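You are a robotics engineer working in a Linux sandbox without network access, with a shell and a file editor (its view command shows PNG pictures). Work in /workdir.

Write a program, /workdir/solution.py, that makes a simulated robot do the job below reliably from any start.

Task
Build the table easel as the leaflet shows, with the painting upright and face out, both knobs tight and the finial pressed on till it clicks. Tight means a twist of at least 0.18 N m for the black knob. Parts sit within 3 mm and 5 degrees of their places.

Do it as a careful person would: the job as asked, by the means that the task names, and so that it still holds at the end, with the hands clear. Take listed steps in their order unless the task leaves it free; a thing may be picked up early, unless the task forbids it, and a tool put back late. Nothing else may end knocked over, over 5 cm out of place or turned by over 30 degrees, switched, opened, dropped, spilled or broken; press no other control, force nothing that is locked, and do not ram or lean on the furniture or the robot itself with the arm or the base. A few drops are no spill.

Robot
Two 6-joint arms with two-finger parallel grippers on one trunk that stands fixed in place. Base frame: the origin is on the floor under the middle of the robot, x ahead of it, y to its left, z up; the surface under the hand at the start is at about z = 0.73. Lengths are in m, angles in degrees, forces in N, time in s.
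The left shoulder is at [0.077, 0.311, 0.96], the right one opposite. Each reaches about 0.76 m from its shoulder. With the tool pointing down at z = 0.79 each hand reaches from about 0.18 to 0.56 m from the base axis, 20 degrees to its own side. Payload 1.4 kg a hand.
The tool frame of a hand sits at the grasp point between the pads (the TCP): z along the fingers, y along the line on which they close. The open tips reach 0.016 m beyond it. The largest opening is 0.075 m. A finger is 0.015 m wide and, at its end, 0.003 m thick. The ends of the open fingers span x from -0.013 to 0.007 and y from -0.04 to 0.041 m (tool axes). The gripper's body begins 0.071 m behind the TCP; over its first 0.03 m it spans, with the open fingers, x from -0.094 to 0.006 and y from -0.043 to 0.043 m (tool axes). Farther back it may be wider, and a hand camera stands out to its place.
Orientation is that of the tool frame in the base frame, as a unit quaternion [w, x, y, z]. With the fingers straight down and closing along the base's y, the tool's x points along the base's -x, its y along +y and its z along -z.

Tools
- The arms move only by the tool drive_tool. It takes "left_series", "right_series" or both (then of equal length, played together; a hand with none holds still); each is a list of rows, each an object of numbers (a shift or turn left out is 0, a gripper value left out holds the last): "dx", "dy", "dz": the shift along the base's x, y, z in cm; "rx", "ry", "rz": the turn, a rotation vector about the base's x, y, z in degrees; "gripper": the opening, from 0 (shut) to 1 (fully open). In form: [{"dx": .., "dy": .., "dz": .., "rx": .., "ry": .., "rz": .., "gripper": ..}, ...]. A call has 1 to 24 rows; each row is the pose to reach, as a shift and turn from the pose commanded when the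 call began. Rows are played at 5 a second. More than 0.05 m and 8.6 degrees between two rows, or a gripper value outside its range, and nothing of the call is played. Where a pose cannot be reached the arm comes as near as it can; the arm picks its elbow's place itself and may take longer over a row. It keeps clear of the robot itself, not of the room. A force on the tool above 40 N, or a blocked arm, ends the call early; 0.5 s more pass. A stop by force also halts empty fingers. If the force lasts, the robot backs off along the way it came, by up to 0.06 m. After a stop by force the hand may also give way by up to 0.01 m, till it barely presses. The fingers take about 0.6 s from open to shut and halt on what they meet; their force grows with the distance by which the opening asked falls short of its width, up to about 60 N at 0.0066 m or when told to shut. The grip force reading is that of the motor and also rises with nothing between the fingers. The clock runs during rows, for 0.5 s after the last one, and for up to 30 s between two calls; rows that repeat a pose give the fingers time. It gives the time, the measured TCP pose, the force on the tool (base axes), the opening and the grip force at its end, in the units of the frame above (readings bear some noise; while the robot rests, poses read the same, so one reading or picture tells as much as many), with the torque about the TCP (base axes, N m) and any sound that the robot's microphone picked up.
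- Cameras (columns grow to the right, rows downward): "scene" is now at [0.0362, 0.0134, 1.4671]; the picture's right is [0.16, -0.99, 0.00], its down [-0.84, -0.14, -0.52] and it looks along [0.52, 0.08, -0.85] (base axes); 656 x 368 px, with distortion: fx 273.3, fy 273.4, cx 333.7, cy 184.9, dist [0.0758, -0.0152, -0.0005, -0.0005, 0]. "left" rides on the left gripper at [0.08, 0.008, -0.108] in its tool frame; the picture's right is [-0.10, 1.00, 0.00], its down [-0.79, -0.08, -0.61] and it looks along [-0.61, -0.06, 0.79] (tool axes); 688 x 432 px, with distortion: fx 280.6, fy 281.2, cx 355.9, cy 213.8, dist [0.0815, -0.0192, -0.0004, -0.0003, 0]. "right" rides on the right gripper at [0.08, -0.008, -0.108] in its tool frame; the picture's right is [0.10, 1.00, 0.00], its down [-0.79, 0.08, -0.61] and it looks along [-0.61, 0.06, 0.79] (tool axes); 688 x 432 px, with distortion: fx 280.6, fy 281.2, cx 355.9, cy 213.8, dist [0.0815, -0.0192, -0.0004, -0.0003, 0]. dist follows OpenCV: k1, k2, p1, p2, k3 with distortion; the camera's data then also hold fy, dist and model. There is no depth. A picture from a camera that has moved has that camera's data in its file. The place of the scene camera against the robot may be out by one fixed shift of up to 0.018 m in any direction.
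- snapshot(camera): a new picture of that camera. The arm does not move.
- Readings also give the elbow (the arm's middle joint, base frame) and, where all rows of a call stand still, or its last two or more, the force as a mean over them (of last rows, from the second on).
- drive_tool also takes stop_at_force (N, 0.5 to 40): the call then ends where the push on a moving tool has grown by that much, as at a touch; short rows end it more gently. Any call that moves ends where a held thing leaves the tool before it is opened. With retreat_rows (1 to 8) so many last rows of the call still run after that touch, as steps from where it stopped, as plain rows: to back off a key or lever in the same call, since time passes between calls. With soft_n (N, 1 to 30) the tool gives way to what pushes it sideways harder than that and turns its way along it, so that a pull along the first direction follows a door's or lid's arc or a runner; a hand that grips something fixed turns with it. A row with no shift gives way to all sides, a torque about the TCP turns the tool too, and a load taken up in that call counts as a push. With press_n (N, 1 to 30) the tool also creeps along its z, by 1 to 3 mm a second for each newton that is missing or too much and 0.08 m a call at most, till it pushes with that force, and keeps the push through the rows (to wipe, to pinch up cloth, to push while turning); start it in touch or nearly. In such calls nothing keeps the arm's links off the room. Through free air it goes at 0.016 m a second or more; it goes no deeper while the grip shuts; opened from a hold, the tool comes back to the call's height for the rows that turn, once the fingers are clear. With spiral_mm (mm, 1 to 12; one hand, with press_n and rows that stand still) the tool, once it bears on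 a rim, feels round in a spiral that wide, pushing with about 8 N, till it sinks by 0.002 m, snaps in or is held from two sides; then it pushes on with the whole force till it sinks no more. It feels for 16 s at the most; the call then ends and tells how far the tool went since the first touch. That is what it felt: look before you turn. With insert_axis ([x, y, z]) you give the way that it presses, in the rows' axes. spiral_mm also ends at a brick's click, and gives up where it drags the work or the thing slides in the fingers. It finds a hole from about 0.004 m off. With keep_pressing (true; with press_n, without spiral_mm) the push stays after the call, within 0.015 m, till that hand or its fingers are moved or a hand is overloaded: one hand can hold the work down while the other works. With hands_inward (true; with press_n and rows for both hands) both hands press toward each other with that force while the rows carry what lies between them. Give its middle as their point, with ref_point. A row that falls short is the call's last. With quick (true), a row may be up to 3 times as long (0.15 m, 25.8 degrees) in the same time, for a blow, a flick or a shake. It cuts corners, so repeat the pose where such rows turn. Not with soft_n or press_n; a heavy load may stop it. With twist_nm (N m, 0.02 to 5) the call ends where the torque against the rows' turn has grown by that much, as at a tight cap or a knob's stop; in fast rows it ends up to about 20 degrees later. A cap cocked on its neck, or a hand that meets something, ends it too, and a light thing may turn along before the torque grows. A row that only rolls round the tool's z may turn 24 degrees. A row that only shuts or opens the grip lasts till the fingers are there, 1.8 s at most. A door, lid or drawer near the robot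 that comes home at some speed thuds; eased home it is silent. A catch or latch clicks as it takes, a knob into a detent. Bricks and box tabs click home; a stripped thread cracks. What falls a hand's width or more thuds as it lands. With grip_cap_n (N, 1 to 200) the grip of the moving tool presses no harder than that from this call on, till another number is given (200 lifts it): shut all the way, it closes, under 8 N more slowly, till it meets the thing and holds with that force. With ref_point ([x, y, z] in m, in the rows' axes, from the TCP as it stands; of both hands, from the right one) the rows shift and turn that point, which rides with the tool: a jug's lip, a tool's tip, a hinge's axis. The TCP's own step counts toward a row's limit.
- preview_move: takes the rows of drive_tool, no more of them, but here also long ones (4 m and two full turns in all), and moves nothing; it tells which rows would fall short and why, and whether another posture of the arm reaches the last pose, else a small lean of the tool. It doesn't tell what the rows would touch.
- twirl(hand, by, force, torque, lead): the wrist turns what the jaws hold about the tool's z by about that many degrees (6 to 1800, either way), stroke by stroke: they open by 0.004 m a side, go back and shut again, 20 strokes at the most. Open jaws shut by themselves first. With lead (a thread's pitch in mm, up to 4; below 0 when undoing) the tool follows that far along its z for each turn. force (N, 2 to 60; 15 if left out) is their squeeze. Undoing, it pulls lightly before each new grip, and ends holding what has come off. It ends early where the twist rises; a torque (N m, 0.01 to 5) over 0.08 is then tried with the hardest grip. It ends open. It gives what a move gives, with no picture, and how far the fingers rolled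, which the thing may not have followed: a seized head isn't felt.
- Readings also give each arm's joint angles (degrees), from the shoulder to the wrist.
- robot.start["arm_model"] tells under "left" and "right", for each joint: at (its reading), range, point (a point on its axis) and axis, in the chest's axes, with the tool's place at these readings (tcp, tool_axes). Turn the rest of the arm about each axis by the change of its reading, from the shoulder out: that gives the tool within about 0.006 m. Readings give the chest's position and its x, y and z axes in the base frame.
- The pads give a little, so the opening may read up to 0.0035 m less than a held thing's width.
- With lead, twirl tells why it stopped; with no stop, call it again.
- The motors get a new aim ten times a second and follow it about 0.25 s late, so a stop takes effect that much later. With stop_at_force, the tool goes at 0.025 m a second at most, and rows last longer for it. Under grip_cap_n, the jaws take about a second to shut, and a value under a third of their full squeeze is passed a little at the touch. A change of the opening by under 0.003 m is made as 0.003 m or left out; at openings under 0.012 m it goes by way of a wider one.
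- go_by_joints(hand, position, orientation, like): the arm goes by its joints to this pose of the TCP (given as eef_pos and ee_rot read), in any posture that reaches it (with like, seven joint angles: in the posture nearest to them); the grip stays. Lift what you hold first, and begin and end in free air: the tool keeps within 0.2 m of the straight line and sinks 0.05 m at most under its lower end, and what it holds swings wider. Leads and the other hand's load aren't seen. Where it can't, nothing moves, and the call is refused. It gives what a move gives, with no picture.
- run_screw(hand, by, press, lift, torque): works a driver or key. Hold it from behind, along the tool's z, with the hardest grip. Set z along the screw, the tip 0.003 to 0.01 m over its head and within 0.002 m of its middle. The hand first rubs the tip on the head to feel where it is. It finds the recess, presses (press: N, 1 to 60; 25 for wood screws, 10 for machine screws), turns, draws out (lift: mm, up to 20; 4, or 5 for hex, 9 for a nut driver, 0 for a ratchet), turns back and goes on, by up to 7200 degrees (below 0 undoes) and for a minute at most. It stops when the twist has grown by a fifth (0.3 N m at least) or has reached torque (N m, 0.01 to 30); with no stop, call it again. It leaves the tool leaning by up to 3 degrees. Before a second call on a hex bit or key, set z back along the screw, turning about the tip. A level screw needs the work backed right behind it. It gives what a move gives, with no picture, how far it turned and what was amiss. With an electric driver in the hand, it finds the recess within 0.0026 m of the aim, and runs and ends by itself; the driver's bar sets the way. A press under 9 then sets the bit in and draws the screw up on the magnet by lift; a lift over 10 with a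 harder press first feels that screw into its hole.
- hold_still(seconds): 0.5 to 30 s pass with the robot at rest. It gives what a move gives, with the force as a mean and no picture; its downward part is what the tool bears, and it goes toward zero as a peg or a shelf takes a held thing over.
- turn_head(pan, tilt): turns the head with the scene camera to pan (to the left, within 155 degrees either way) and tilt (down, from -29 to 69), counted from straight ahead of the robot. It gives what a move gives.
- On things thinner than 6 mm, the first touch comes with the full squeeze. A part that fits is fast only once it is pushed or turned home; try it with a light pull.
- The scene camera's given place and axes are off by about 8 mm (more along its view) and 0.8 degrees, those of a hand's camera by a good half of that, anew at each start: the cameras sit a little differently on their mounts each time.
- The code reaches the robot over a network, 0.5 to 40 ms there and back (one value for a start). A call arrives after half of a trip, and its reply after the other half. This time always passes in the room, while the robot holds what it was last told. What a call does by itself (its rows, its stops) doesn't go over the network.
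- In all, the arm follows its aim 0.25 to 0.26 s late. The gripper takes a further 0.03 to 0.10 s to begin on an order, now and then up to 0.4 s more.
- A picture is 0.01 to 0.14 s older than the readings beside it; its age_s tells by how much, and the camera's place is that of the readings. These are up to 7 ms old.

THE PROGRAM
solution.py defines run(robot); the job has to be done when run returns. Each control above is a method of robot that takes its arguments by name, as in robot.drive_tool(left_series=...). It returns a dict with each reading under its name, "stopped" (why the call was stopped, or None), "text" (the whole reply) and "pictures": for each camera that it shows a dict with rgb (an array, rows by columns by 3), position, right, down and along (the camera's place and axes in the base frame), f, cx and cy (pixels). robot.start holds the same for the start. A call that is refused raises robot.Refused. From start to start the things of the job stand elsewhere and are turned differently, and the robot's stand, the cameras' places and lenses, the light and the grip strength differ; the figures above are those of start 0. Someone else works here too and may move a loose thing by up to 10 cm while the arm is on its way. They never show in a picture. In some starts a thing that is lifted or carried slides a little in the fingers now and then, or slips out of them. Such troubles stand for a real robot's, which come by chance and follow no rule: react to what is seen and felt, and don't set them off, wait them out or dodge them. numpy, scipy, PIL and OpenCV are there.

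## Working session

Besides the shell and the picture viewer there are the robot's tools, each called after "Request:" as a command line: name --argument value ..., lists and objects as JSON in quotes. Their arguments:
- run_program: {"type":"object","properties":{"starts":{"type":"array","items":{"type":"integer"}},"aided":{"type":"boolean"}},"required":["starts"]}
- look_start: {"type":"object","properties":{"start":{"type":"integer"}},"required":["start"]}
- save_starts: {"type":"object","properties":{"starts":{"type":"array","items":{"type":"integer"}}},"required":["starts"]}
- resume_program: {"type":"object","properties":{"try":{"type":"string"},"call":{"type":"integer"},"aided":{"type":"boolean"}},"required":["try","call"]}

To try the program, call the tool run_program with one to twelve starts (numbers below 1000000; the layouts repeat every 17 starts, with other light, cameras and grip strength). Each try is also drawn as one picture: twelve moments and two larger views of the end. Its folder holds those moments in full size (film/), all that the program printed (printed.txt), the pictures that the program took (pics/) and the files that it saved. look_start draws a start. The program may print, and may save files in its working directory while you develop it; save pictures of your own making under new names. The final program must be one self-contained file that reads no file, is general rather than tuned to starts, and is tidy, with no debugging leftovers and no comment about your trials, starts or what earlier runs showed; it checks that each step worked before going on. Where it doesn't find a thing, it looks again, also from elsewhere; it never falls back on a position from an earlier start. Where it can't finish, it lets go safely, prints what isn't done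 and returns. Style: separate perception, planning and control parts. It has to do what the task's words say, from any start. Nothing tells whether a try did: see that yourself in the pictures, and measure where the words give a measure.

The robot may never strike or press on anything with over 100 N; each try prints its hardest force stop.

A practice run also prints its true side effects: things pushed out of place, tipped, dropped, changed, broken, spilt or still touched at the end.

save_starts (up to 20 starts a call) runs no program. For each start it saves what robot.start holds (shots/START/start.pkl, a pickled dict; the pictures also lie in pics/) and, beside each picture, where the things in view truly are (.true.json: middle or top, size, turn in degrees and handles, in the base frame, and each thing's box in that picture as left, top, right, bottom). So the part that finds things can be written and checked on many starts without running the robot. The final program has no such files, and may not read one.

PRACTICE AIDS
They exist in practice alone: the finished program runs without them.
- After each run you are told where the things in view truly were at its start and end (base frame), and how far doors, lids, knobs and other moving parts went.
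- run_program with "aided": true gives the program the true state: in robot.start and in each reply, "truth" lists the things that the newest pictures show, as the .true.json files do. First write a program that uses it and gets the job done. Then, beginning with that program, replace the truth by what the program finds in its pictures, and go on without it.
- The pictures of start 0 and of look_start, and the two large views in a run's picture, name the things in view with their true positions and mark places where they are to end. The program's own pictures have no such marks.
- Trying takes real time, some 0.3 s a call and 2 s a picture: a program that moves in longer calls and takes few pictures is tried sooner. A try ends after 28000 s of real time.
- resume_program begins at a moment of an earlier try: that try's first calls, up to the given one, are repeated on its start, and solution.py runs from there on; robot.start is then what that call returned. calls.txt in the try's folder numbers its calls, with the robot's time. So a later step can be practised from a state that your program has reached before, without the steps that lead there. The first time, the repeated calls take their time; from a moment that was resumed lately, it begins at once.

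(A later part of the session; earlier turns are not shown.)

```bash
cd /workdir/dev; cat src/j_routes.py src/l2_scouting.py
```

```text
# ======================================================================
# Planning, part 3: which hand takes a part how, and whether it has to change hands
# ======================================================================

BACK_OFF = 40 * MM
STAND_OFF = 22 * MM
TAKING_SLACK = 12 * MM
LEAVING_SLACK = 7 * MM
DEAD_END, TIGHT_FIT = 18.0, 10.0
SHOVES, RUN_UP, SHOVE_LAG = (35 * MM, 130 * MM), 12 * MM, 8 * MM
FINGERTIP, TIP_CORNER = shift(z=15 * MM), np.array([6, 2.75, 16.2]) * MM


@dataclass(eq=False)
class Berth:
    """Where a part is taken or put: its pose (or several), the shift that brings it clear, extra costs, and the force it takes.

    If the part may pivot between the pads by some angles, the hand had better have room for that.
    """
    pose: np.ndarray
    clear: np.ndarray
    slack: float
    weigh: object = None
    force: float = 0.0
    pivots: tuple = ()
    grasps: dict = None

    @property
    def stations(self):
        """The tool's way: (motion in the room, motion in its own axes, slack of the fingers). The first three are its ends."""
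        count = math.ceil(np.linalg.norm(self.clear) / 0.03)
        return ([(np.eye(4), shift(z=-back), self.slack) for back in (0, BACK_OFF)]
                + [(shift(*self.clear * k / count), np.eye(4), 0.0) for k in range(count, -1, -1)]
                + [(np.eye(4), shift(z=-BACK_OFF / 2), self.slack)])


@dataclass(eq=False)
class Route:
    """The grasp to begin with, and the part's next pose: its goal, a meeting with the other hand, or the table.

    For a shove, there is no grasp, and the poses are those between which the tool goes.
    """
    cost: float
    hand: Hand
    grasp: Grasps
    then: str
    pose: np.ndarray
    next_grasp: Grasps = None


def resting(T, kind, slack=TAKING_SLACK):
    """The berth of a part that lies somewhere. No finger goes under it."""
    return Berth(T, Z * (0.045 if kind.name == "painting" else 0.03), slack,
                 lambda tools, cost: np.where(np.abs(tools[..., 2, 1]) < 0.5, cost, np.inf))


def shoved(thing, point, way):
    """The poses through which a part goes, roughly, when a point of it is pushed along the table."""
    poses = [thing.pose]
    for k in range(4):
        here = point + k * way / 4
        arm = (here - apply(poses[-1], thing.shape.middle)) * (1, 1, 0)
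        angle = np.cross(arm, way / 4)[2] / (arm @ arm + thing.shape.radius ** 2 / 4)
        poses.append(shift(*here + way / 4) @ turn_z(angle) @ shift(*-here) @ poses[-1])
    return np.array(poses)


def stroke_lengths(cost):
    """For each spin of a round part, how many further ones, clockwise, are workable too."""
    workable, length = np.isfinite(cost), np.zeros(cost.shape, int)
    for k in range(1, 14):
        workable = workable & np.isfinite(np.roll(cost, k, axis=-2))
        length += workable
    return length


def goal_of(step, easel):
    """The berth at which a step's part is let go."""
    out = easel[:3, :3] @ step.out

    def weigh(tools, cost):
        slant = 1 - np.abs(tools[..., :3, :3] @ unit(TOOL_OFFSET) @ out)
        if step.kind.name == "knob":
            length = stroke_lengths(cost)
            return np.where(length >= 4, cost + 10 / np.maximum(length, 1) + slant, np.inf)
        return cost + 3 * slant if step.kind.name in ("peg", "finial") else cost

    return Berth(easel @ step.lifted(0), out * (step.travel + STAND_OFF), LEAVING_SLACK, weigh,
                 25.0 * (step.kind.name == "finial"), (-7 * DEG, 7 * DEG) * (step.kind.name == "peg"))


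def room_cost(room):
    return 0.9 * np.exp(-room / (12 * DEG))


def gap_cost(gap):
    return 1.2 * np.exp(-gap / (2.5 * MM))


def cheapest(routes):
    return min((route for route in routes if route), key=lambda route: route.cost, default=None)


class RoutePlanner(MotionPlanner):
    def __init__(self, world):
        super().__init__(world)
        self.failures = []

    def dislike(self, hand, tools):
        """An extra cost for poses of the tool near those at which the hand has failed."""
        cost = np.zeros(len(tools))
        for failed in (tool for who, tool in self.failures if who is hand):
            apart = (tools - failed)[:, :3] / (0.5, 0.5, 0.5, 15 * MM)
            cost += 4 * np.exp(-np.sum(apart ** 2, (1, 2)))
        return np.minimum(cost, 7.5)

    def rate(self, hand, kind, grasps, berth, space, tight=np.inf):
        """The cost of working at the berth, for each of its poses, each look-alike pose and each grasp. With no margin, add `tight`."""
        tools = berth.pose[..., None, None, :, :] @ kind.alike()[:, None] @ grasps.tool
        flat, width = tools.reshape(-1, 4, 4), np.broadcast_to(grasps.width, tools.shape[:-2]).ravel()
        stations = berth.stations
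        room, gap = np.full((2, len(flat)), np.inf)
        live = np.arange(len(flat))
        for before, after, _ in stations[:3]:
            postures = hand.rough_joints(before @ flat[live] @ after)
            room[live] = np.minimum(room[live], joint_room(postures))
            if berth.force:
                aims = postures + torques_for(hand.name, postures, berth.pose[:3, 3], -berth.force * unit(berth.clear)) / STIFFNESS
                room[live] = np.minimum(room[live], joint_room(aims) + 3 * DEG)
            live = live[room[live] > (0.5 if tight < np.inf else 4) * DEG]
        for every, (before, after, slack) in itertools.product((7, 1), stations):
            for across in np.unique(width[live]):
                some = live[width[live] == across]
                frames = hand.frames_for(before @ flat[some] @ after)
                balls = hand_balls(min(across + slack, FULL_OPENING))[::-every]
                gap[some] = np.minimum(gap[some], space.clearance(arm_balls(frames, balls), 0.012))
            live = live[gap[live] > (-1.5 if tight < np.inf else 1.0) * MM]
        cost = np.full(len(flat), np.inf)
        cost[live] = room_cost(room[live]) + gap_cost(gap[live]) + self.dislike(hand, flat[live])
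        for angle in berth.pivots:
            pivoted = place_balls(flat[live] @ turn_y(angle), hand_balls(width.max()))
            cost[live] += np.clip(1 - space.clearance(pivoted, 3 * MM) / (3 * MM), 0, 3)
        cost = np.where((room > 4 * DEG) & (gap > MM), cost, cost + tight).reshape(tools.shape[:-2])
        return berth.weigh(tools, cost) if berth.weigh else cost

    def takers(self, thing, space):
        """For each hand, the grasps by which it can take the part where it lies, or the one it has."""
        if thing.holder:
            grasp = Grasps(inverse(thing.local)[None], np.array([thing.width]), np.zeros(1))
            return {hand: grasp.pick(slice(int(hand is thing.holder))) for hand in self.world.hands.values()}
        grasps, alike, found = grasps_of(thing.kind), thing.kind.alike(), {}
        for hand in self.world.hands.values():
            cost = self.rate(hand, thing.kind, grasps, resting(thing.pose, thing.kind), space)
            if np.isfinite(cost).sum() < 40:
                cost = np.minimum(cost, 1.5 + self.rate(hand, thing.kind, grasps, resting(thing.pose, thing.kind, LEAVING_SLACK), space))
            found[hand] = Grasps(alike[cost.argmin(0)] @ grasps.tool, grasps.width, None).costing(grasps.cost + cost.min(0))
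        return found

    def opening_round(self, hand, thing, tool, width):
        """How wide to open the fingers for a grasp: less where there is little room."""
        balls = arm_balls(hand.frames_for(thing.pose @ tool), hand_balls(width + TAKING_SLACK))
        return width + (LEAVING_SLACK if self.space(without=thing).clearance(balls) < 0.3 * MM else TAKING_SLACK)

    def finishers(self, kind, goal, space):
        """For each hand, the grasps by which it can put the part at the goal."""
        if goal.grasps is None:
            grasps = grasps_of(kind)
            goal.grasps = {hand: grasps.costing(grasps.cost + self.rate(hand, kind, grasps, goal, space, TIGHT_FIT).min(0))
                           for hand in self.world.hands.values()}
        return goal.grasps

    def direct(self, hand, kind, grasps, goal, space, tight):
        if not len(grasps):
            return None
        cost = self.rate(hand, kind, grasps, goal, space, tight) + grasps.cost
        like, best = np.unravel_index(cost.argmin(), cost.shape)
        if np.isfinite(cost.min()):
            return Route(cost.min(), hand, grasps.pick([best]), "goal", goal.pose @ kind.alike()[like])

    @functools.cache
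    def meeting_postures(self, hand):
        """Postures that put a hand where the other one can come, too."""
        postures = self.random.uniform(JOINT_LOW, JOINT_HIGH, (400000, 6))
        postures = postures[(joint_room(postures) > 14 * DEG) & (np.abs(postures[:, 0] - 25 * DEG) < 65 * DEG)]
        x, y, z = tool_at(hand.name, postures)[:, :3, 3].T
        return postures[(np.abs(x - 0.4) < 0.16) & (np.abs(y) < 0.25) & (np.abs(z - 1.0) < 0.17)][:2500]

    def by_other_hand(self, giver, kind, gives, takes, space):
        """The best way to pass the part from one hand to the other."""
        taker, drawn_back = self.world.other(giver), shift(z=-BACK_OFF)
        if not len(gives) or not len(takes):
            return None
        postures = self.meeting_postures(giver)
        postures = postures[space.clearance(arm_balls(giver.frames_at(postures), hand_balls(0.05)[::-3]), 0.05) > 2.5 * LEEWAY]
        tools = giver.frames_at(postures)[:, 6]
        own_room = np.minimum(joint_room(postures), joint_room(giver.rough_joints(tools @ drawn_back)))
        gives, takes = gives.variety(24), takes.variety(60).moved(kind.alike(30 * DEG))
        options = []
        for a, (give, width, cost) in enumerate(zip(gives.tool, gives.width, gives.cost)):
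            hand = Space(hand_shapes(give, width + LEAVING_SLACK))
            gap = np.array([hand.clearance(place_balls(takes.tool, hand_balls(across + TAKING_SLACK)), 0.02, table=False)
                            for across in (takes.width.min(), takes.width.max())]).min(0)
            fitting = takes.costing(np.where(gap > 4 * MM, takes.cost + np.exp(-gap / (8 * MM)), np.inf)).variety(10)
            for b, take in enumerate(fitting.tool):
                second = tools @ inverse(give) @ take
                room = np.minimum(own_room, joint_room(taker.rough_joints(second)))
                live = np.flatnonzero(room > 7 * DEG)
                room = np.minimum(room[live], joint_room(taker.rough_joints(second[live] @ drawn_back)))
                live, room = live[room > 7 * DEG], room[room > 7 * DEG]
                total = cost + fitting.cost[b] + room_cost(room) + 2 * (tools[live, 2, 3] - 0.85) + self.dislike(taker, second[live])
                options += [(total[k], a, fitting.pick([b]), live[k]) for k in np.argsort(total)[:4]]
        for cost, a, take, k in sorted(options, key=lambda option: option[0])[:120]:
            part = tools[k] @ inverse(gives.tool[a])
            frames = taker.frames_for(part @ take.tool @ np.array([np.eye(4), drawn_back]))
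            first = Space(arm_shapes(giver.frames_at(postures[k]), gives.width[a])[2:])
            balls = arm_balls(frames, hand_balls(FULL_OPENING))
            if (min(space.clearance(balls, 0.05).min(), space.clearance(place_balls(part, kind.balls), 0.05)) > 2 * LEEWAY
                    and first.clearance(arm_balls(frames, BODY_BALLS)).min() > 12 * MM):
                return Route(cost + 2.0, giver, gives.pick([a]), "other hand", part, take)

    def passers(self, hand, kind, finishes, space):
        """The grasps from which a hand can pass the part on to some grasps of the other one."""
        grasps = grasps_of(kind).variety(70)
        routes = [self.by_other_hand(hand, kind, grasps.pick([k]), finishes, space) for k in range(len(grasps))]
        return grasps.costing(np.array([route.cost if route else np.inf for route in routes]))

    def free_spots(self, kind, space, count):
        """Poses in which the part could lie on the bare table."""
        spots = np.array([shift(x, y, TABLE_Z) @ turn_z(yaw) @ kind.rests[int(rest * kind.steady)] for x, y, yaw, rest in
                          self.random.uniform((0.22, -0.45, 0, 0), (0.52, 0.45, 2 * math.pi, 1), (12 * count, 4))])
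        return spots[space.clearance(place_balls(spots, kind.balls), table=False) > 0.02][:count]

    def by_table(self, kind, takers, finishers, space):
        """The best way to put the part down so that it can be taken anew, if possible by one of the finishers."""
        spots = self.free_spots(kind, space, 30 if kind.is_round else 150)
        if not len(spots):
            return None
        berth, onward, routes = resting(spots, kind), np.full(len(spots), DEAD_END), []
        for hand, grasps in finishers.items():
            if len(grasps):
                grasps = grasps.variety(20)
                onward = np.minimum(onward, (self.rate(hand, kind, grasps, berth, space) + grasps.cost).min((1, 2)))
        for hand, grasps in takers.items():
            if len(grasps):
                grasps = grasps.variety(20)
                cost = self.rate(hand, kind, grasps, berth, space) + grasps.cost + onward[:, None, None]
                spot, like, best = np.unravel_index(cost.argmin(), cost.shape)
                if np.isfinite(cost.min()):
                    routes.append(Route(cost.min() + 1.5, hand, grasps.pick([best]), "table", spots[spot] @ kind.alike()[like]))
        return cheapest(routes)

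    def pushes(self, hand, thing, space, by_hook, count=24000):
        """Pairs of the tool's poses between which the shut fingertips can push at a side of the part, or drag it by a hole."""
        outward = unit((thing.middle - hand.shoulder.pose[:3, 3]) * (1, 1, 0))
        aside = self.random.normal(size=(2, count, 3)) * (1, 1, 0)
        if by_hook:
            points, ways = self.random.choice(apply(thing.pose, np.multiply(thing.kind.hooks, MM)), count), unit(0.5 * aside[0] - outward)
        else:
            points, normals = apply(thing.pose, thing.shape.skin), thing.shape.skin_normal @ thing.pose[:3, :3].T
            highest = min(points[:, 2].max() - 4 * MM, points[:, 2].min() + 18 * MM)
            spot = self.random.choice(np.flatnonzero((np.abs(normals[:, 2]) < 0.5) & (points[:, 2] < highest)), count)
            ways = -unit(normals[spot] * (1, 1, 0))
            points = points[spot] - RUN_UP * ways
        slant = self.random.uniform(0, 1.6, (count, 1)) * outward + 0.35 * aside[1]
        tools = frame(slant - Z, self.random.normal(size=(count, 3)), points) @ inverse(FINGERTIP)
        own, live = Space([(thing.shape, shift(z=-13 * MM * by_hook) @ thing.pose)]), np.arange(count)
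        live = live[joint_room(hand.rough_joints(tools)) > 4 * DEG][:2500]
        for height in (0.0, 0.03):
            live = live[own.clearance(place_balls(shift(z=height) @ tools[live], hand_balls(0.0)), 0.01) > 2.5 * MM][:600]
        lengths = self.random.uniform(SHOVES[0], SHOVES[1] if by_hook else 1.5 * SHOVES[0], (len(live), 1))
        tools = np.repeat(tools[live, None], 9, 1)
        tools[..., :3, 3] += np.linspace(0, (lengths + SHOVE_LAG) * ways[live], 9, axis=1)
        tools = np.concatenate([shift(z=0.03) @ tools[:, [0, -1]], tools], 1)
        tools = tools[joint_room(hand.rough_joints(tools)).min(1) > 4 * DEG]
        return tools[space.clearance(arm_balls(hand.frames_for(tools), hand_balls(0.0)), 0.01).min(1) > 2.5 * MM][:, [2, -1]]

    def by_shove(self, thing, space):
        """The best way to push or drag a part that no hand can take toward a place where one can."""
        routes, grasps = [], grasps_of(thing.kind).variety(300)
        for hand, by_hook in itertools.product(self.world.hands.values(), {False, bool(thing.kind.hooks)}):
            pushes, shoulder = self.pushes(hand, thing, space, by_hook), hand.shoulder.pose[:3, 3]
            tips, costs = (pushes @ FINGERTIP)[..., :3, 3], self.dislike(hand, pushes[:, 0]) + 2 * pushes[:, 0, 2, 2]
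            for k in distinct(tips.reshape(-1, 6), -costs, 15 * MM, 50):
                way = tips[k, 1] - tips[k, 0]
                poses = shoved(thing, tips[k, 0] + RUN_UP * unit(way), way - SHOVE_LAG * unit(way))
                gaps = space.clearance(place_balls(shift(z=4 * MM) @ poses, thing.kind.balls), table=False)
                if gaps.min() < min(gaps[0], 0) - 1.5 * MM:
                    continue
                choices = np.isfinite(self.rate(hand, thing.kind, grasps, resting(poses[-1], thing.kind), space)).sum()
                nearer = np.linalg.norm(thing.middle - shoulder) - np.linalg.norm(apply(poses[-1], thing.shape.middle) - shoulder)
                if choices > 2 or nearer > 10 * MM:
                    routes.append(Route(DEAD_END + costs[k] - 10 * nearer - math.log(1 + choices), hand, None, "shove", pushes[k]))
        return cheapest(routes)

    def indirect(self, kind, takers, onward, space):
        """The best way from some grasps to some others, both given for each hand."""
        return cheapest([self.by_table(kind, takers, onward, space)] + [
            self.by_other_hand(hand, kind, grasps, onward[self.world.other(hand)], space) for hand, grasps in takers.items() if kind.passable])

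    def route(self, thing, goal):
        """The best way to get the part from where it is to the goal, or None."""
        kind, space = thing.kind, self.space(without=thing)
        takers = self.takers(thing, space)
        if not any(map(len, takers.values())):
            return self.by_shove(thing, space)
        best = cheapest(self.direct(hand, kind, grasps, goal, space, 0 if thing.holder else TIGHT_FIT) for hand, grasps in takers.items())
        if best is None or best.cost > (8.5 if thing.holder else 4.5):
            finishers = self.finishers(kind, goal, space)
            best = cheapest([best, self.indirect(kind, takers, finishers, space)])
            if kind.passable and (best is None or best.cost > TIGHT_FIT + 2):
                passers = {hand: self.passers(hand, kind, finishers[self.world.other(hand)], space) for hand in takers}
                best = cheapest([best, self.indirect(kind, takers, passers, space)])
        return best if best or thing.holder else self.by_shove(thing, space)

    def best_finisher(self, thing):
        """The hand that can best work on a part that sits in the easel, the tool's pose in the part's axes, and the width."""
        goal, space = goal_of(thing.place, self.world.one("base").pose @ EASEL), self.space(without=thing)
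        goal.clear = thing.pose[:3, 3] - goal.pose[:3, 3]
        grasps, routes = grasps_of(thing.kind), []
        for hand in self.world.hands.values():
            as_it_sits = self.rate(hand, thing.kind, grasps, Berth(thing.pose, -goal.clear, LEAVING_SLACK), space).min(0)
            routes.append(self.direct(hand, thing.kind, grasps.pick(np.isfinite(as_it_sits)), goal, space, np.inf))
        best = cheapest(routes)
        if best is None:
            raise OutOfReach(thing)
        return best.hand, inverse(goal.pose) @ best.pose @ best.grasp.tool[0], best.grasp.width[0]

    def best_nudge(self, thing, way, count=6000):
        """The hand whose shut fingertips can best push a part by a shift in its own axes, and the tool's pose there at the touch."""
        toward, end = unit(way), min(np.multiply(thing.kind.ends, MM), key=way.dot)
        tools = frame(toward + unit(self.random.normal(size=(count, 3))), self.random.normal(size=(count, 3)))
        ahead = toward @ tools[:, :3, :3]
        inner = (TIP_CORNER - 1.5 * MM) * np.tanh(ahead / (0.15, 0.15, 0.001))
        leading = inner + ahead * np.sum(np.abs(ahead) * TIP_CORNER - ahead * inner, 1, keepdims=True)
        tools[:, :3, 3] = end - transform_each(tools, leading)
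        own_gap = Space([(thing.shape, shift(*3 * MM * toward))]).clearance(place_balls(tools, hand_balls(0.0)), table=False)
        tools, space, routes = tools[own_gap > 2 * MM], self.space(without=thing), []
        stations = np.stack([thing.pose @ shift(*offset) @ tools for offset in (-RUN_UP * toward, way / 2, way + 2 * MM * toward)], 1)
        stations = np.concatenate([stations[:, :1] @ shift(z=-BACK_OFF * t) for t in (1, 0.5)] + [stations], 1)
        for hand in self.world.hands.values():
            room = joint_room(hand.rough_joints(stations)).min(1)
            live = np.flatnonzero(room > 4 * DEG)[:600]
            gap = space.clearance(arm_balls(hand.frames_for(stations[live]), hand_balls(0.0)), 0.015).min(1)
            cost = room_cost(room[live]) + gap_cost(gap / 2) - 0.5 * tools[live, :3, 2] @ toward + self.dislike(hand, thing.pose @ tools[live])
            routes += [Route(cost[k], hand, None, "nudge", tools[live[k]]) for k in np.flatnonzero(gap > 1.5 * MM)]
        if not routes:
            raise OutOfReach(thing)
        return cheapest(routes).hand, cheapest(routes).pose

    def easiest(self, things, goal):
        """That one of some like parts which is the easiest to get to the goal, and its route."""
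        routes = {thing: self.route(thing, goal) for thing in things}
        best = cheapest(routes.values())
        if best is None:
            raise Missing(things[0], "seems to be out of reach")
        return next(thing for thing in things if routes[thing] is best), best
# ======================================================================
# Control, part 3: looking round for things
# ======================================================================

HEAD_POSES = ((0, 58), (18, 52), (-18, 52), (0, 66))


def points_around(places, radius):
    """A grid of points just over the table, within a radius of any of the places."""
    step = min(radius / 3, 0.035)
    grid = np.stack(np.meshgrid(*(np.arange(low, high, step) for low, high in WORK_AREA.T), TABLE_Z + 0.02), -1).reshape(-1, 3)
    near = np.linalg.norm(grid[:, None, :2] - np.array(places)[:, :2], axis=2).min(1) < radius
    return grid[near & (grid[:, 0] > 0.2) & (grid[:, 0] < 0.7)]


class Scouting:
    def __init__(self, handling):
        self.handling, self.world, self.rig, self.planner = handling, handling.world, handling.rig, handling.planner
        self.finder, self.head_pose, self.surveyed = Finder(self.world), None, False
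        self.head_poses, self.blank = collections.deque(HEAD_POSES), (self.world.values(), self.world.cov.copy())

    @property
    def unknown(self):
        return [thing for thing in self.world.things if not thing.known]

    def head_view(self, head_pose):
        turned, self.head_pose = head_pose != self.head_pose, head_pose
        if turned:
            self.rig.turn_head(*head_pose)
        picture = self.rig.picture("scene")
        if turned:
            self.world.put(self.world.head, picture.stated_pose, spread((10, 10, 13), 0.6))
        return View(self.world, picture, self.world.head)

    def find_flat_things(self):
        """Finds the base, the tray and the board with the head's camera."""
        flat = [thing for thing in self.world.things if thing.kind.lies_flat]
        for head_pose in self.head_poses:
            view = self.head_view(head_pose)
            self.finder.find_flat_things(view)
            if all(thing.known for thing in flat):
                return
        raise Setback(f"the {self.unknown[0].kind.name} was not found")

    def look_over(self, points, most):
        """Takes pictures of some points with each free hand, as long as they add enough. Forgets loose parts that are gone."""
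        merits = collections.defaultdict(list)
        for hand in self.world.hands.values():
            for _ in range(most if len(points) and not self.world.held_by(hand) else 0):
                posture, gain = self.planner.best_overview(hand, points, self.finder.shots)
                note("  overview", hand.name, "%.3f" % (gain / len(points)))  # DEV
                if gain < 0.04 * len(points):
                    break
                self.handling.go(hand, posture)
                view, found = self.handling.observe(hand)
                self.finder.keep(view, found)
                for thing in found:
                    merits[thing].append(found[thing])
            self.handling.park(hand)
        for thing in merits:
            if len(merits[thing]) >= 2 and not (any(merits[thing]) or thing.parent or thing.kind.lies_flat):
                self.world.forget(thing)

    def find_parts(self, points):
        """Looks for the missing parts at these points first, then where they seem to be, then everywhere."""
        everywhere = points_around([self.world.origin.pose[:3, 3]], 1.0)
        for count in range(7):
            if not self.unknown:
                return
            self.look_over(points, 3 if count else 5)
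            if count == 4:
                self.finder.start_over()
            places = self.finder.find_parts(0.56 if count else 0.62, 0.02 * min(count, 2))
            points = points_around(places, 0.04) if places and count != 2 else everywhere
        if self.unknown:
            self.head_poses.rotate(-1)
            raise Setback(f"the {self.unknown[0].kind.name} was not found")

    def park_hands(self):
        for hand in self.world.hands.values():
            self.handling.park(hand)

    def survey(self):
        """Finds all the things of the job, and maps whatever else stands about."""
        self.world.restore(self.blank[0])
        self.world.cov, self.world.clutter, self.head_pose = self.blank[1].copy(), Clutter(Clutter.limits()), None
        self.park_hands()
        self.find_flat_things()
        self.world.clutter = Clutter.seen_in(self.finder.shots, self.world.things).raised()
        self.find_parts(points_around([self.world.one(name).middle for name in ("tray", "board")], 0.25))
        self.world.clutter = Clutter.seen_in(self.finder.shots, self.world.things)
        self.finder.shots, self.surveyed = [], True
        checkpoint(self.rig, "surveyed")  # DEV

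    def find_again(self, places):
        """Finds the things that were forgotten, beginning round some places. Meanwhile the hands keep well over the table."""
        clutter, self.world.clutter = self.world.clutter, self.world.clutter.raised()
        try:
            self.find_flat_things()
            self.find_parts(points_around(places, 0.11))
            clutter = Clutter.seen_in(self.finder.shots, self.world.things, clutter)
        finally:
            self.world.clutter, self.finder.shots = clutter, []

    def check_base(self):
        """Looks with the head's camera whether the base still stands where it is believed."""
        view, base = self.head_view(self.head_pose or HEAD_POSES[0]), self.world.one("base")
        TRACE.append(("head", dump(self.world), self.rig.robot.count))  # DEV
        note("  head #%d" % self.rig.robot.count, view.amounts([base])[base].round(), view.merits_at(base, [np.eye(4)], base.surprises))  # DEV
        if not base.holder and view.amounts([base])[base] > 10 and view.merits_at(base, [np.eye(4)], base.surprises)[0] < 0.5:
            raise Missing(base)

    def catch_up(self, places):
        """Makes sure that all things are known; those that were lost were last at these places."""
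        if not self.surveyed:
            self.survey()
        elif self.unknown:
            self.find_again(places)
        else:
            self.check_base()
```

```bash
cd /workdir/dev; cat src/m_fitting.py
```

```text
# ======================================================================
# Control, part 4: fitting a held part into its place
# ======================================================================

HOVER = 6 * MM
# The pegs slope, and creep backward while the uprights are worked on. So they are set a little forward.
PEG_LEAD = 0.6 * MM


class Fitting:
    """One step of the leaflet, from the moment at which a hand holds the part the right way."""

    tap = 0.0

    def __init__(self, handling, step, thing, hand=None):
        self.handling, self.world, self.rig, self.planner = handling, handling.world, handling.rig, handling.planner
        self.step, self.thing, self.hand = step, thing, hand or thing.holder
        self.watcher = self.world.other(self.hand)
        self.base = self.world.one("base")
        self.hosts = [self.world.at(host) for host in step.hosts]
        self.marks, self.seen, self.open_grasp, self.aside = step.tips, set(), None, np.eye(4)

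    @property
    def grasp(self):
        """The tool's pose in the part's axes, also while the fingers are open round it."""
        return inverse(self.thing.local) if self.thing.holder else self.open_grasp

    def part_at(self, height):
        """Where the part belongs at that height over its place, as its hosts now stand."""
        poses = np.array([host.pose @ inverse(host.place.place) @ self.step.lifted(height) for host in self.hosts])
        if len(poses) == 1:
            return poses[0]
        ends = transform_each(poses, self.step.tips)
        return frame(poses[:, :3, 2].sum(0), ends[1] - ends[0], ends.mean(0)) @ shift(*-self.step.tips.mean(0))

    def tool_at(self, height, spin=0.0):
        return self.aside @ self.part_at(height) @ turn_z(spin) @ self.grasp

    @property
    def out(self):
        return unit(self.part_at(1.0)[:3, 3] - self.part_at(0.0)[:3, 3])

    @property
    def height(self):
        return np.max((apply(self.thing.pose, self.step.tips) - apply(self.part_at(0), self.step.tips)) @ self.out)

    @property
    def offsets(self):
        """How far each mark on the part is beside its way."""
        off = apply(self.thing.pose, self.marks) - apply(self.part_at(self.height), self.marks)
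        return off - np.outer(off @ self.out, self.out)

    def report(self, tag):  # DEV
        R = self.world.at(STEPS[0]).pose[:3, :3] @ EASEL[:3, :3]  # DEV
        note("  %s height %.1f off" % (tag, self.height * 1e3), (self.offsets @ R * 1e3).round(1).tolist(), "rot", (R.T @ self.thing.pose[:3, :3] @ step_between(self.part_at(0), self.thing.pose)[3:] / DEG).round(1), "sd %.2f" % (self.doubt_measure()(self.world.cov) * 1e3), "F", self.rig.reply[self.hand.name + "_wrist_force"], "base", (self.base.pose[:2, 3] * 1e3).round(), round(heading(self.base.pose) / DEG))  # DEV

    def doubt_measure(self):
        """A function that tells from a covariance how well the marks are known against the hosts."""
        slopes = np.concatenate([
            self.world.slope(self.thing, host, frame(self.out, (0.6, 0.7, 0.4), mark))[:3] * [[1], [1], [0.5]]
            for host, mark in zip(itertools.cycle(self.hosts), apply(self.thing.pose, self.marks))])
        return lambda covariance: math.sqrt(np.trace(slopes @ covariance @ slopes.T) / len(self.marks))

    def glance(self):
        """Looks with each camera that can tell something from where it is."""
        nodes, doubt = [self.thing] + self.hosts, self.doubt_measure()
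        for hand in (self.hand, self.watcher):
            if doubt(View(self.world, hand.lens, hand.camera).promise(nodes)) < 0.85 * doubt(self.world.cov):
                self.seen |= self.handling.look(hand, nodes)
        self.report("seen")  # DEV

    def sweep(self):
        """Some poses that the working hand goes through."""
        heights = np.linspace(0, self.step.travel + STAND_OFF, 2 + int(self.step.travel / 0.05))
        return [self.tool_at(0) @ shift(z=-BACK_OFF)] + [self.tool_at(height) for height in heights]

    def inspect(self, enough):
        """Takes the other hand round till its pictures show the part well enough against its hosts."""
        nodes, doubt = [self.thing] + self.hosts, self.doubt_measure()
        for _ in range(3):
            if doubt(self.world.cov) < enough:
                break
            postures = [] if self.grasp is None else self.hand.frames_for(np.array(self.sweep()))
            sweep = [pair for frames in postures if np.all(np.isfinite(frames)) for pair in arm_shapes(frames, self.hand.opening)]
            marks = apply(self.thing.pose, self.marks)
            posture, left = self.planner.best_outlook(self.watcher, nodes, [marks.mean(0), *marks], doubt, self.planner.space(arm=self.hand, more=sweep))
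            note("  outlook %.2f -> %.2f" % (doubt(self.world.cov) * 1e3, left * 1e3))  # DEV
            if left > doubt(self.world.cov) or posture is self.watcher.q:
                break
            with contextlib.suppress(Stopped):
                self.handling.go(self.watcher, posture)
            self.seen |= self.handling.look(self.watcher, nodes)
            self.report("seen")  # DEV

    def push_of(self, force):
        """The force and torque at the tool that push the part along its way."""
        along = -self.hand.pose[:3, :3].T @ self.out * force
        return np.r_[along, np.cross(apply(inverse(self.grasp), self.step.tips).mean(0), along)]

    def move(self, height, speed=0.025, force=0.0, free=False):
        """Leads the part along its way. A slanted wrist gives way to one side under a push, unless it is told the force."""
        astray = not free and np.linalg.norm(self.offsets, axis=1).max() > 1.5 * MM and self.height < self.step.travel
        self.rig.line(self.hand, self.tool_at(height), speed, [self.tool_at(self.height + 0.5 * MM)] * int(astray),
                      push=self.push_of(force), free=free)
        self.report("move to %.1f:" % (height * 1e3))  # DEV

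    def review(self, enough=math.inf):
        """Looks again after a touch: the part may sit otherwise in the fingers, and the base may have shifted."""
        self.handling.shake(self.hand, 0.45, 0.7)
        self.world.loosen(self.base, on_a_level(self.base.pose, 0.3, 0.2))
        self.glance()
        self.inspect(enough)

    def approach(self):
        travel = self.step.travel
        self.handling.make_room(self.hand, self.sweep())
        self.handling.go(self.hand, self.hand.joints_to_reach(self.tool_at(travel + STAND_OFF)))
        self.move(travel + 2 * HOVER, free=True)
        self.glance()
        self.inspect(0.45 * MM)
        if self.seen.isdisjoint(self.hosts):
            raise Missing(self.base)
        if self.thing not in self.seen:
            raise Missing(self.thing)

    def enter(self, depth):
        """Taps till the part goes in; the later taps feel round in a spiral."""
        travel = self.step.travel
        for count in range(10):
            across = (frame(self.out, (0.6, 0.7, 0.4)) @ turn_z(count * 137 * DEG))[:3, 0]
            self.aside = shift(*across * np.clip(0.3 * (count - 1), 0, 1) * MM)
            self.move(travel + HOVER, free=True)
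            if np.linalg.norm(self.offsets, axis=1).max() > 2.5 * MM:
                self.move(travel + 0.6 * HOVER, free=True)
            for deeper in (0, 5 * MM, 10 * MM):
                self.move(travel - depth - deeper, force=self.tap)
                self.review()
                if self.height < travel - 0.6 * depth:
                    self.aside = np.eye(4)
                    return
                self.inspect(0.6 * MM)
                if self.height > travel - 0.8 * MM or np.abs(self.offsets).max() > 2.5 * MM:
                    break
            self.move(travel + 2 * HOVER, free=True)
        raise Setback(f"the {self.step.name} does not go in")

    def work_in(self, force):
        """Rocks a part that binds about its tips, pushing it on a little; then eases off."""
        start = self.height
        pivot = frame(self.step.out, (0.6, 0.7, 0.4), apply(self.step.lifted(0), self.step.tips).mean(0))
        pivot = inverse(self.step.lifted(0)) @ pivot
        lean = min(2.5 * DEG, 2.5 * MM / np.linalg.norm(self.grasp[:3, 3] - pivot[:3, 3]))
        tools = [self.part_at(start - 3 * MM * t) @ pivot @ turn(lean * math.sin(math.pi * t) * (X * math.cos(a) + Y * math.sin(a)))
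                 @ inverse(pivot) @ self.grasp for t, a in zip(np.linspace(0, 1, 20), np.arange(20) * 50 * DEG)]
        self.rig.follow(self.hand, self.hand.joints_to_reach(np.array(tools)), self.push_of(force), free=False)
        self.report("worked %d" % force)  # DEV
        self.move(self.height)

    def slide_home(self):
        self.move(-2 * MM, 0.05)
        for force in (3, 5, 5, 8, 8, 12, 12, 16, 16, 0):
            self.review(1.0 * MM)
            if self.height < 1.2 * MM:
                return
            before = self.height
            self.work_in(force)
            if before - self.height > 2 * MM and self.height > 3 * MM:
                self.move(-2 * MM, 0.03)
        raise Setback(f"the {self.step.name} does not go home")

    def placed_at(self, height):
        """The pose in which the part would rest at that height."""
        return self.part_at(height) @ inverse(self.step.lifted(0)) @ self.step.place

    def leave_at(self, height, covariance):
        """From now on the part counts as a piece of the easel."""
        self.world.put(self.thing, self.placed_at(height), covariance, self.base, self.base)
        self.thing.place = self.step

    def let_go(self, height=0.0):
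        """Opens the hand, and makes sure that the part stays."""
        self.leave_at(height, spread(1.5, 0.7))
        self.open_grasp = None
        self.handling.open_and_withdraw(self.hand, self.thing.width)
        self.seen = self.handling.look(self.hand, [self.thing]) | self.handling.look(self.watcher, [self.thing])
        self.inspect(1.0 * MM)
        note("  placed", six(step_between(self.base.pose @ EASEL @ self.step.place, self.thing.pose)), self.world.misplacement(self.step) * 1e3)  # DEV
        if self.thing not in self.seen and self.is_gone(max(height, 0.3 * self.step.travel)):
            raise Missing(self.thing)

    def is_gone(self, highest):
        """Looks for a part anywhere from its place up to some height; tells whether that way is in view, and empty."""
        heights = np.r_[np.arange(0, highest + 5 * MM, 6 * MM), (-6 * MM, -12 * MM) * (self.step.kind.name == "peg")]
        doubt = spread_at(self.thing.pose, frame(self.out, (0.6, 0.7, 0.4), self.thing.middle), spread((1, 1, 3), 1.5))
        in_view = False
        for hand in (self.hand, self.watcher):
            view = View(self.world, self.rig.picture(hand.name), hand.camera)
            view.check([thing for thing in self.world.things if thing.root is self.base and thing is not self.thing])
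            merits = view.merits_at(self.thing, [inverse(self.thing.pose) @ self.placed_at(height) for height in heights], doubt)
            note("  on its way", merits.round(2))  # DEV
            if merits.max() > 0.62:
                self.leave_at(heights[merits.argmax()], doubt)
                view.match([self.thing])
                self.seen.add(self.thing)
                return False
            in_view |= merits[0] > 0
        return in_view

    def break_off(self, setback):
        """After a setback, a part that is well in is left there, and one that is not is drawn clear."""
        if not self.thing.holder or np.abs(self.offsets).max() > 8 * MM or self.height > self.step.travel + STAND_OFF:
            return
        easel_lost = isinstance(setback, Missing) and setback.thing is self.base
        if isinstance(setback, Slipped) or self.height < self.step.travel - 5 * MM and not easel_lost:
            self.let_go(max(self.height, 0.0))
            raise Setback(str(setback))
        self.rig.line(self.hand, shift(*self.out * (self.step.travel + STAND_OFF - self.height)) @ self.hand.pose, 0.03, free=False)

    def put_in(self):
        self.approach()
        self.enter(min(7 * MM, self.step.travel))

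    def finish(self):
        self.slide_home()
        self.let_go()

    def run(self, is_in=False):
        self.handling.attempt = self.hand, self.tool_at(0)
        try:
            if not is_in:
                self.put_in()
            self.finish()
        except Setback as setback:
            self.break_off(setback)
            raise


class Pegging(Fitting):
    """A peg has no stop, so it is slid to its depth by eye. If it binds or the hand lacks room, it is left part way in."""

    tap = 0.5

    def __init__(self, *arguments):
        super().__init__(*arguments)
        self.marks = np.r_[self.step.tips, -0.7 * self.step.tips]

    @property
    def deepest(self):
        """How far in the hand can take the peg without touching the easel, for the peg may have pivoted between the pads."""
        heights = PEG_LEAD + np.arange(18) * MM
        easel = Space([(thing.shape, thing.pose) for thing in self.world.things if thing.place])
        balls = place_balls(np.array([self.tool_at(height) for height in heights]), hand_balls(self.thing.width))
        return heights[np.argmax(easel.clearance(balls) > 0.5 * MM)]

    def slide_home(self):
        stalls = 0
        for _ in range(10):
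            before = self.height
            way = np.clip(self.deepest - before, -10 * MM, 4 * MM)
            self.move(before + way, 0.015, force=-np.clip(way / (6 * MM), -1.0, 1.0))
            self.review(0.8 * MM)
            if abs(self.height - self.deepest) < 0.9 * MM:
                return
            stalls = stalls + 1 if (self.height - before) / way < 0.35 else 0
            if stalls >= 2 and self.height < self.step.travel - 12 * MM:
                break
        if self.height > self.step.travel - 12 * MM:
            raise Setback(f"the {self.step.name} binds")
        self.move(self.height + 2 * MM, 0.015)

    def finish(self):
        self.slide_home()
        self.let_go(self.height)


def way_home(world, step):
    """The shift, in its own axes, that would bring a step's part to where it is wanted."""
    return -world.misplacement(step) - Z * PEG_LEAD * (step.kind.name == "peg")


class Nudging(Fitting):
    """Pushes a peg or the painting along to its place with the shut fingertips, bit by bit and by eye."""

    def __init__(self, handling, step, thing):
        way = thing.kind.slide * (thing.kind.slide @ way_home(handling.world, step))
        hand, touch = handling.planner.best_nudge(thing, way)
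        super().__init__(handling, step, thing, hand)
        self.open_grasp, self.toward = touch, unit(way)

    @property
    def rest(self):
        return way_home(self.world, self.step) @ self.toward

    @property
    def advance(self):
        """How far the fingertips are beyond the end of the part as it is believed."""
        return ((inverse(self.thing.pose) @ self.hand.pose - self.grasp) @ FINGERTIP)[:3, 3] @ self.toward

    def tool_beyond(self, advance):
        return self.thing.pose @ shift(*advance * self.toward) @ self.grasp

    def sweep(self):
        return [self.tool_beyond(-RUN_UP) @ shift(z=-BACK_OFF), self.tool_beyond(-RUN_UP), self.tool_beyond(self.rest)]

    def push_along(self):
        extra = -1.2 * MM
        for _ in range(8):
            before, rest = self.advance, self.rest
            self.rig.line(self.hand, self.tool_beyond(rest + extra), 0.01, free=False)
            pushed = max(self.advance - max(before, 0.0), 0.0)
            self.thing.local = self.thing.local @ shift(*pushed * self.toward)
            self.world.loosen(self.thing, spread(0.2 + 1.5 * self.thing.kind.slide, 0.3))
            self.review(0.45 * MM)
            note("  nudged: rest %.1f -> %.1f, advance %.1f -> %.1f, pushed %.1f" % (rest / MM, self.rest / MM, before / MM, self.advance / MM, pushed / MM))  # DEV
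            if self.rest < 0.9 * MM:
                return
            extra = max(self.advance - 0.3 * MM, extra + 0.3 * MM) if rest - self.rest < 0.6 * MM else self.advance - 0.3 * MM
        raise Setback(f"the {self.step.name} does not slide")

    def run(self):
        self.handling.attempt = self.hand, self.tool_beyond(0.0)
        self.handling.make_room(self.hand, self.sweep())
        self.handling.go(self.hand, self.hand.joints_to_reach(self.sweep()[0]), 0.0)
        try:
            for gap in (RUN_UP, 5 * MM):
                self.handling.look(self.hand, [self.thing])
                self.rig.line(self.hand, self.tool_beyond(-gap), 0.03, free=False)
            self.handling.look(self.hand, [self.thing])
            self.push_along()
        finally:
            entry, start, _ = self.sweep()
            self.rig.line(self.hand, entry, via=[start], free=False)


class Pressing(Fitting):
    """The finial is pushed on till it clicks."""

    def __init__(self, *arguments):
        super().__init__(*arguments)
        self.clicks_before = self.rig.clicks

    def put_in(self):
        self.approach()
        self.enter(4 * MM)

    def finish(self):
        for force in (3, 3, 8, 14, 19, 23, 27, 31, 35):
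            height = self.height
            self.move(max(height - 5 * MM, -MM), 0.003, force)
            self.move(min(height, max(self.height, 0.0)))
            self.review()
            if self.rig.clicks > self.clicks_before:
                self.thing.fast = True
                return self.let_go()
        raise Setback("the finial does not click")


# ======================================================================
# Control, part 5: screwing the knobs on
# ======================================================================

THREAD_PITCH = 1.0 * MM
SPIN_STEP = 7.5 * DEG


class Turning(Fitting):
    """Strokes about a stud's axis, along which the tool need not lie."""

    def spins(self):
        """The longest clockwise series of spins that the arm can go through."""
        spins = -np.arange(96) * SPIN_STEP
        postures = self.hand.joints_to_reach(np.array([self.tool_at(self.step.travel / 2, spin) for spin in spins]))
        good = joint_room(postures) > 7 * DEG
        if self.thing.holder:
            above = np.array([self.tool_at(self.step.travel + STAND_OFF, spin) for spin in spins])
            good &= joint_room(self.hand.joints_to_reach(above)) > 1.5 * DEG
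        balls = arm_balls(self.hand.frames_at(postures[good]), hand_balls(self.thing.width + TAKING_SLACK))
        good[good] = self.planner.space(without=self.thing).clearance(balls) > 3 * MM
        runs = [list(run) for is_good, run in itertools.groupby(range(len(spins)), good.item) if is_good]
        if max(map(len, runs), default=0) < 5:
            raise Setback(f"the {self.hand.name} hand has no room to turn the {self.step.name}")
        return spins[max(runs, key=len)[:26]]

    def sweep(self):
        return [self.tool_at(self.step.travel / 2, spin) for spin in self.spins()[::-3]] + super().sweep()

    def stroke(self, start, end, height, per_row=SPIN_STEP, **options):
        tools = [self.tool_at(height, start + t * (end - start)) for t in eased(abs(end - start) / per_row)]
        self.rig.follow(self.hand, self.hand.joints_to_reach(np.array(tools)), free=False, **options)
        note("  stroke %d" % ((end - start) / DEG), six(step_between(self.part_at(height) @ turn_z(end), self.hand.pose @ inverse(self.grasp))), "T %.2f" % self.torque, self.hand.opening)  # DEV

    @property
    def torque(self):
        """How hard the knob holds against the hand, with the arm's own friction."""
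        return np.dot(self.rig.reply[f"{self.hand.name}_torque"], self.out)


class Threading(Turning):
    """Sets a knob on its stud and gives it a first stroke, so that it stays there."""

    def put_in(self):
        spins = self.spins()
        self.world.relabel(self.thing, turn_z(-spins[0]))
        self.approach()
        travel, end = self.step.travel, spins[-1] - spins[0]
        for _ in range(6):
            self.move(travel + HOVER, free=True)
            self.move(travel - 4 * MM, force=0.5)
            self.review(0.5 * MM)
            if np.linalg.norm(self.offsets) < (2.5 * MM if self.height < travel - MM else 1.9 * MM):
                self.stroke(0, end, travel - 3.5 * MM, 6 * DEG, push=self.push_of(1.0))
                self.review(0.5 * MM)
                if abs(self.height - (travel - 2.5 * MM)) < 1.8 * MM and np.abs(self.offsets).max() < 1.5 * MM:
                    return
                self.stroke(end, 0, travel + 3 * MM, twist_nm=0.25)
            self.move(travel + 2 * HOVER, free=True)
        raise Setback(f"the {self.step.name} does not take the thread")

    def finish(self):
        self.let_go(self.height)


class Tightening(Turning):
    """Turns a knob that sits on its stud till it is tight."""

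    TIGHT = 0.26
    # The hand keeps the frame leaning back in its slots, for rocking it walks the pegs out.
    LEAN = 1.2 * MM

    def __init__(self, handling, step, thing):
        hand, grasp, _ = handling.planner.best_finisher(thing)
        super().__init__(handling, step, thing, hand)
        self.open_grasp, self.free_torques, self.turned = grasp, [0.17], 0.0
        self.aside = shift(*(self.base.pose @ EASEL)[:3, 1] * self.LEAN)

    @property
    def spin(self):
        return heading(inverse(self.part_at(0)) @ self.hand.pose @ inverse(self.grasp))

    @property
    def twist(self):
        """By how much the torque is over that of the knob's free turning."""
        return self.torque - np.median(self.free_torques)

    def turn_on(self, start, end, per_row):
        """Turns the gripped knob; tells whether it met with resistance."""
        try:
            self.stroke(start, end, self.height - 0.5 * MM, per_row, opening=0.0, twist_nm=0.22)
            resisted = self.twist > self.TIGHT / 2
        except Stopped as stop:
            note("  ", stop, "T %.2f" % self.torque)  # DEV
            resisted = True
        if abs(self.hand.opening - self.thing.width) > 4 * MM:
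            raise Setback(f"the fingers slid off the {self.step.name}")
        angle = (start - end) / 2 - wrap(self.spin - (start + end) / 2)
        self.turned += max(angle, 10 * DEG)
        self.free_torques += [] if resisted else [self.torque]
        self.thing.local = self.thing.local @ shift(z=-THREAD_PITCH * angle / (2 * math.pi))
        self.world.loosen(self.thing, spread((0.1, 0.1, 0.07), 0.1))
        return resisted

    def is_tight(self):
        """Turns on a little, slowly: the knob must hold against that."""
        start = self.spin
        for angle in (2.5, 4.5, 6.5, 9):
            self.stroke(self.spin, start - angle * DEG, self.height, 1.5 * DEG)
            if self.twist > self.TIGHT:
                return True
        return False

    def screw_down(self, spins):
        """A tight knob takes the whole easel along, so near the seat the strokes are made slowly and in short pieces."""
        for count in itertools.count():
            self.stroke(spins.mean() + wrap(self.spin - spins.mean()), spins[0], self.height, opening=self.thing.width + TAKING_SLACK)
            if count % 3 == 0:
                self.review()
            piece, per_row = (65 * DEG, SPIN_STEP) if self.height > 2.8 * MM else (24 * DEG, 3.5 * DEG)
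            for start, end in itertools.pairwise(np.linspace(spins[0], spins[-1], 1 + math.ceil(np.ptp(spins) / piece))):
                if self.turn_on(start, end, per_row) and self.is_tight():
                    return
            if self.turned > 9 * 2 * math.pi:
                raise Setback(f"the {self.step.name} does not come tight")

    def leave(self):
        """Lets go and looks: the easel may have turned about the stud."""
        self.handling.open_and_withdraw(self.hand, self.thing.width + 5 * MM)
        self.world.loosen(self.base, spread_at(self.base.pose, pose(None, self.thing.middle), spread((2, 2, 0), (0, 0, 3))))
        self.handling.look(self.hand, [self.thing])
        self.review(0.4 * MM)

    def run(self):
        self.handling.attempt = self.hand, self.tool_at(0)
        spins = self.spins()
        entries = np.array([self.tool_at(self.height, spin) @ shift(z=-BACK_OFF) for spin in spins])
        entry = np.argmax(joint_room(self.hand.rough_joints(entries)))
        note("spins", spins[[0, -1]] / DEG, self.hand.name, "tilt", angle_between(self.grasp[:3, 2], -Z) / DEG, self.grasp[:3, 3] * 1e3)  # DEV
        self.handling.park(self.watcher)
        self.handling.go(self.hand, self.hand.joints_to_reach(entries[entry]), self.thing.width + TAKING_SLACK)
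        self.glance()
        try:
            self.rig.line(self.hand, self.tool_at(self.height, spins[entry]))
            self.screw_down(spins)
        finally:
            self.leave()
        if self.height > 2.5 * MM:
            raise Setback(f"the {self.step.name} binds above its seat")
        self.thing.fast = True


FITTINGS = {"peg": Pegging, "knob": Threading, "finial": Pressing}
```

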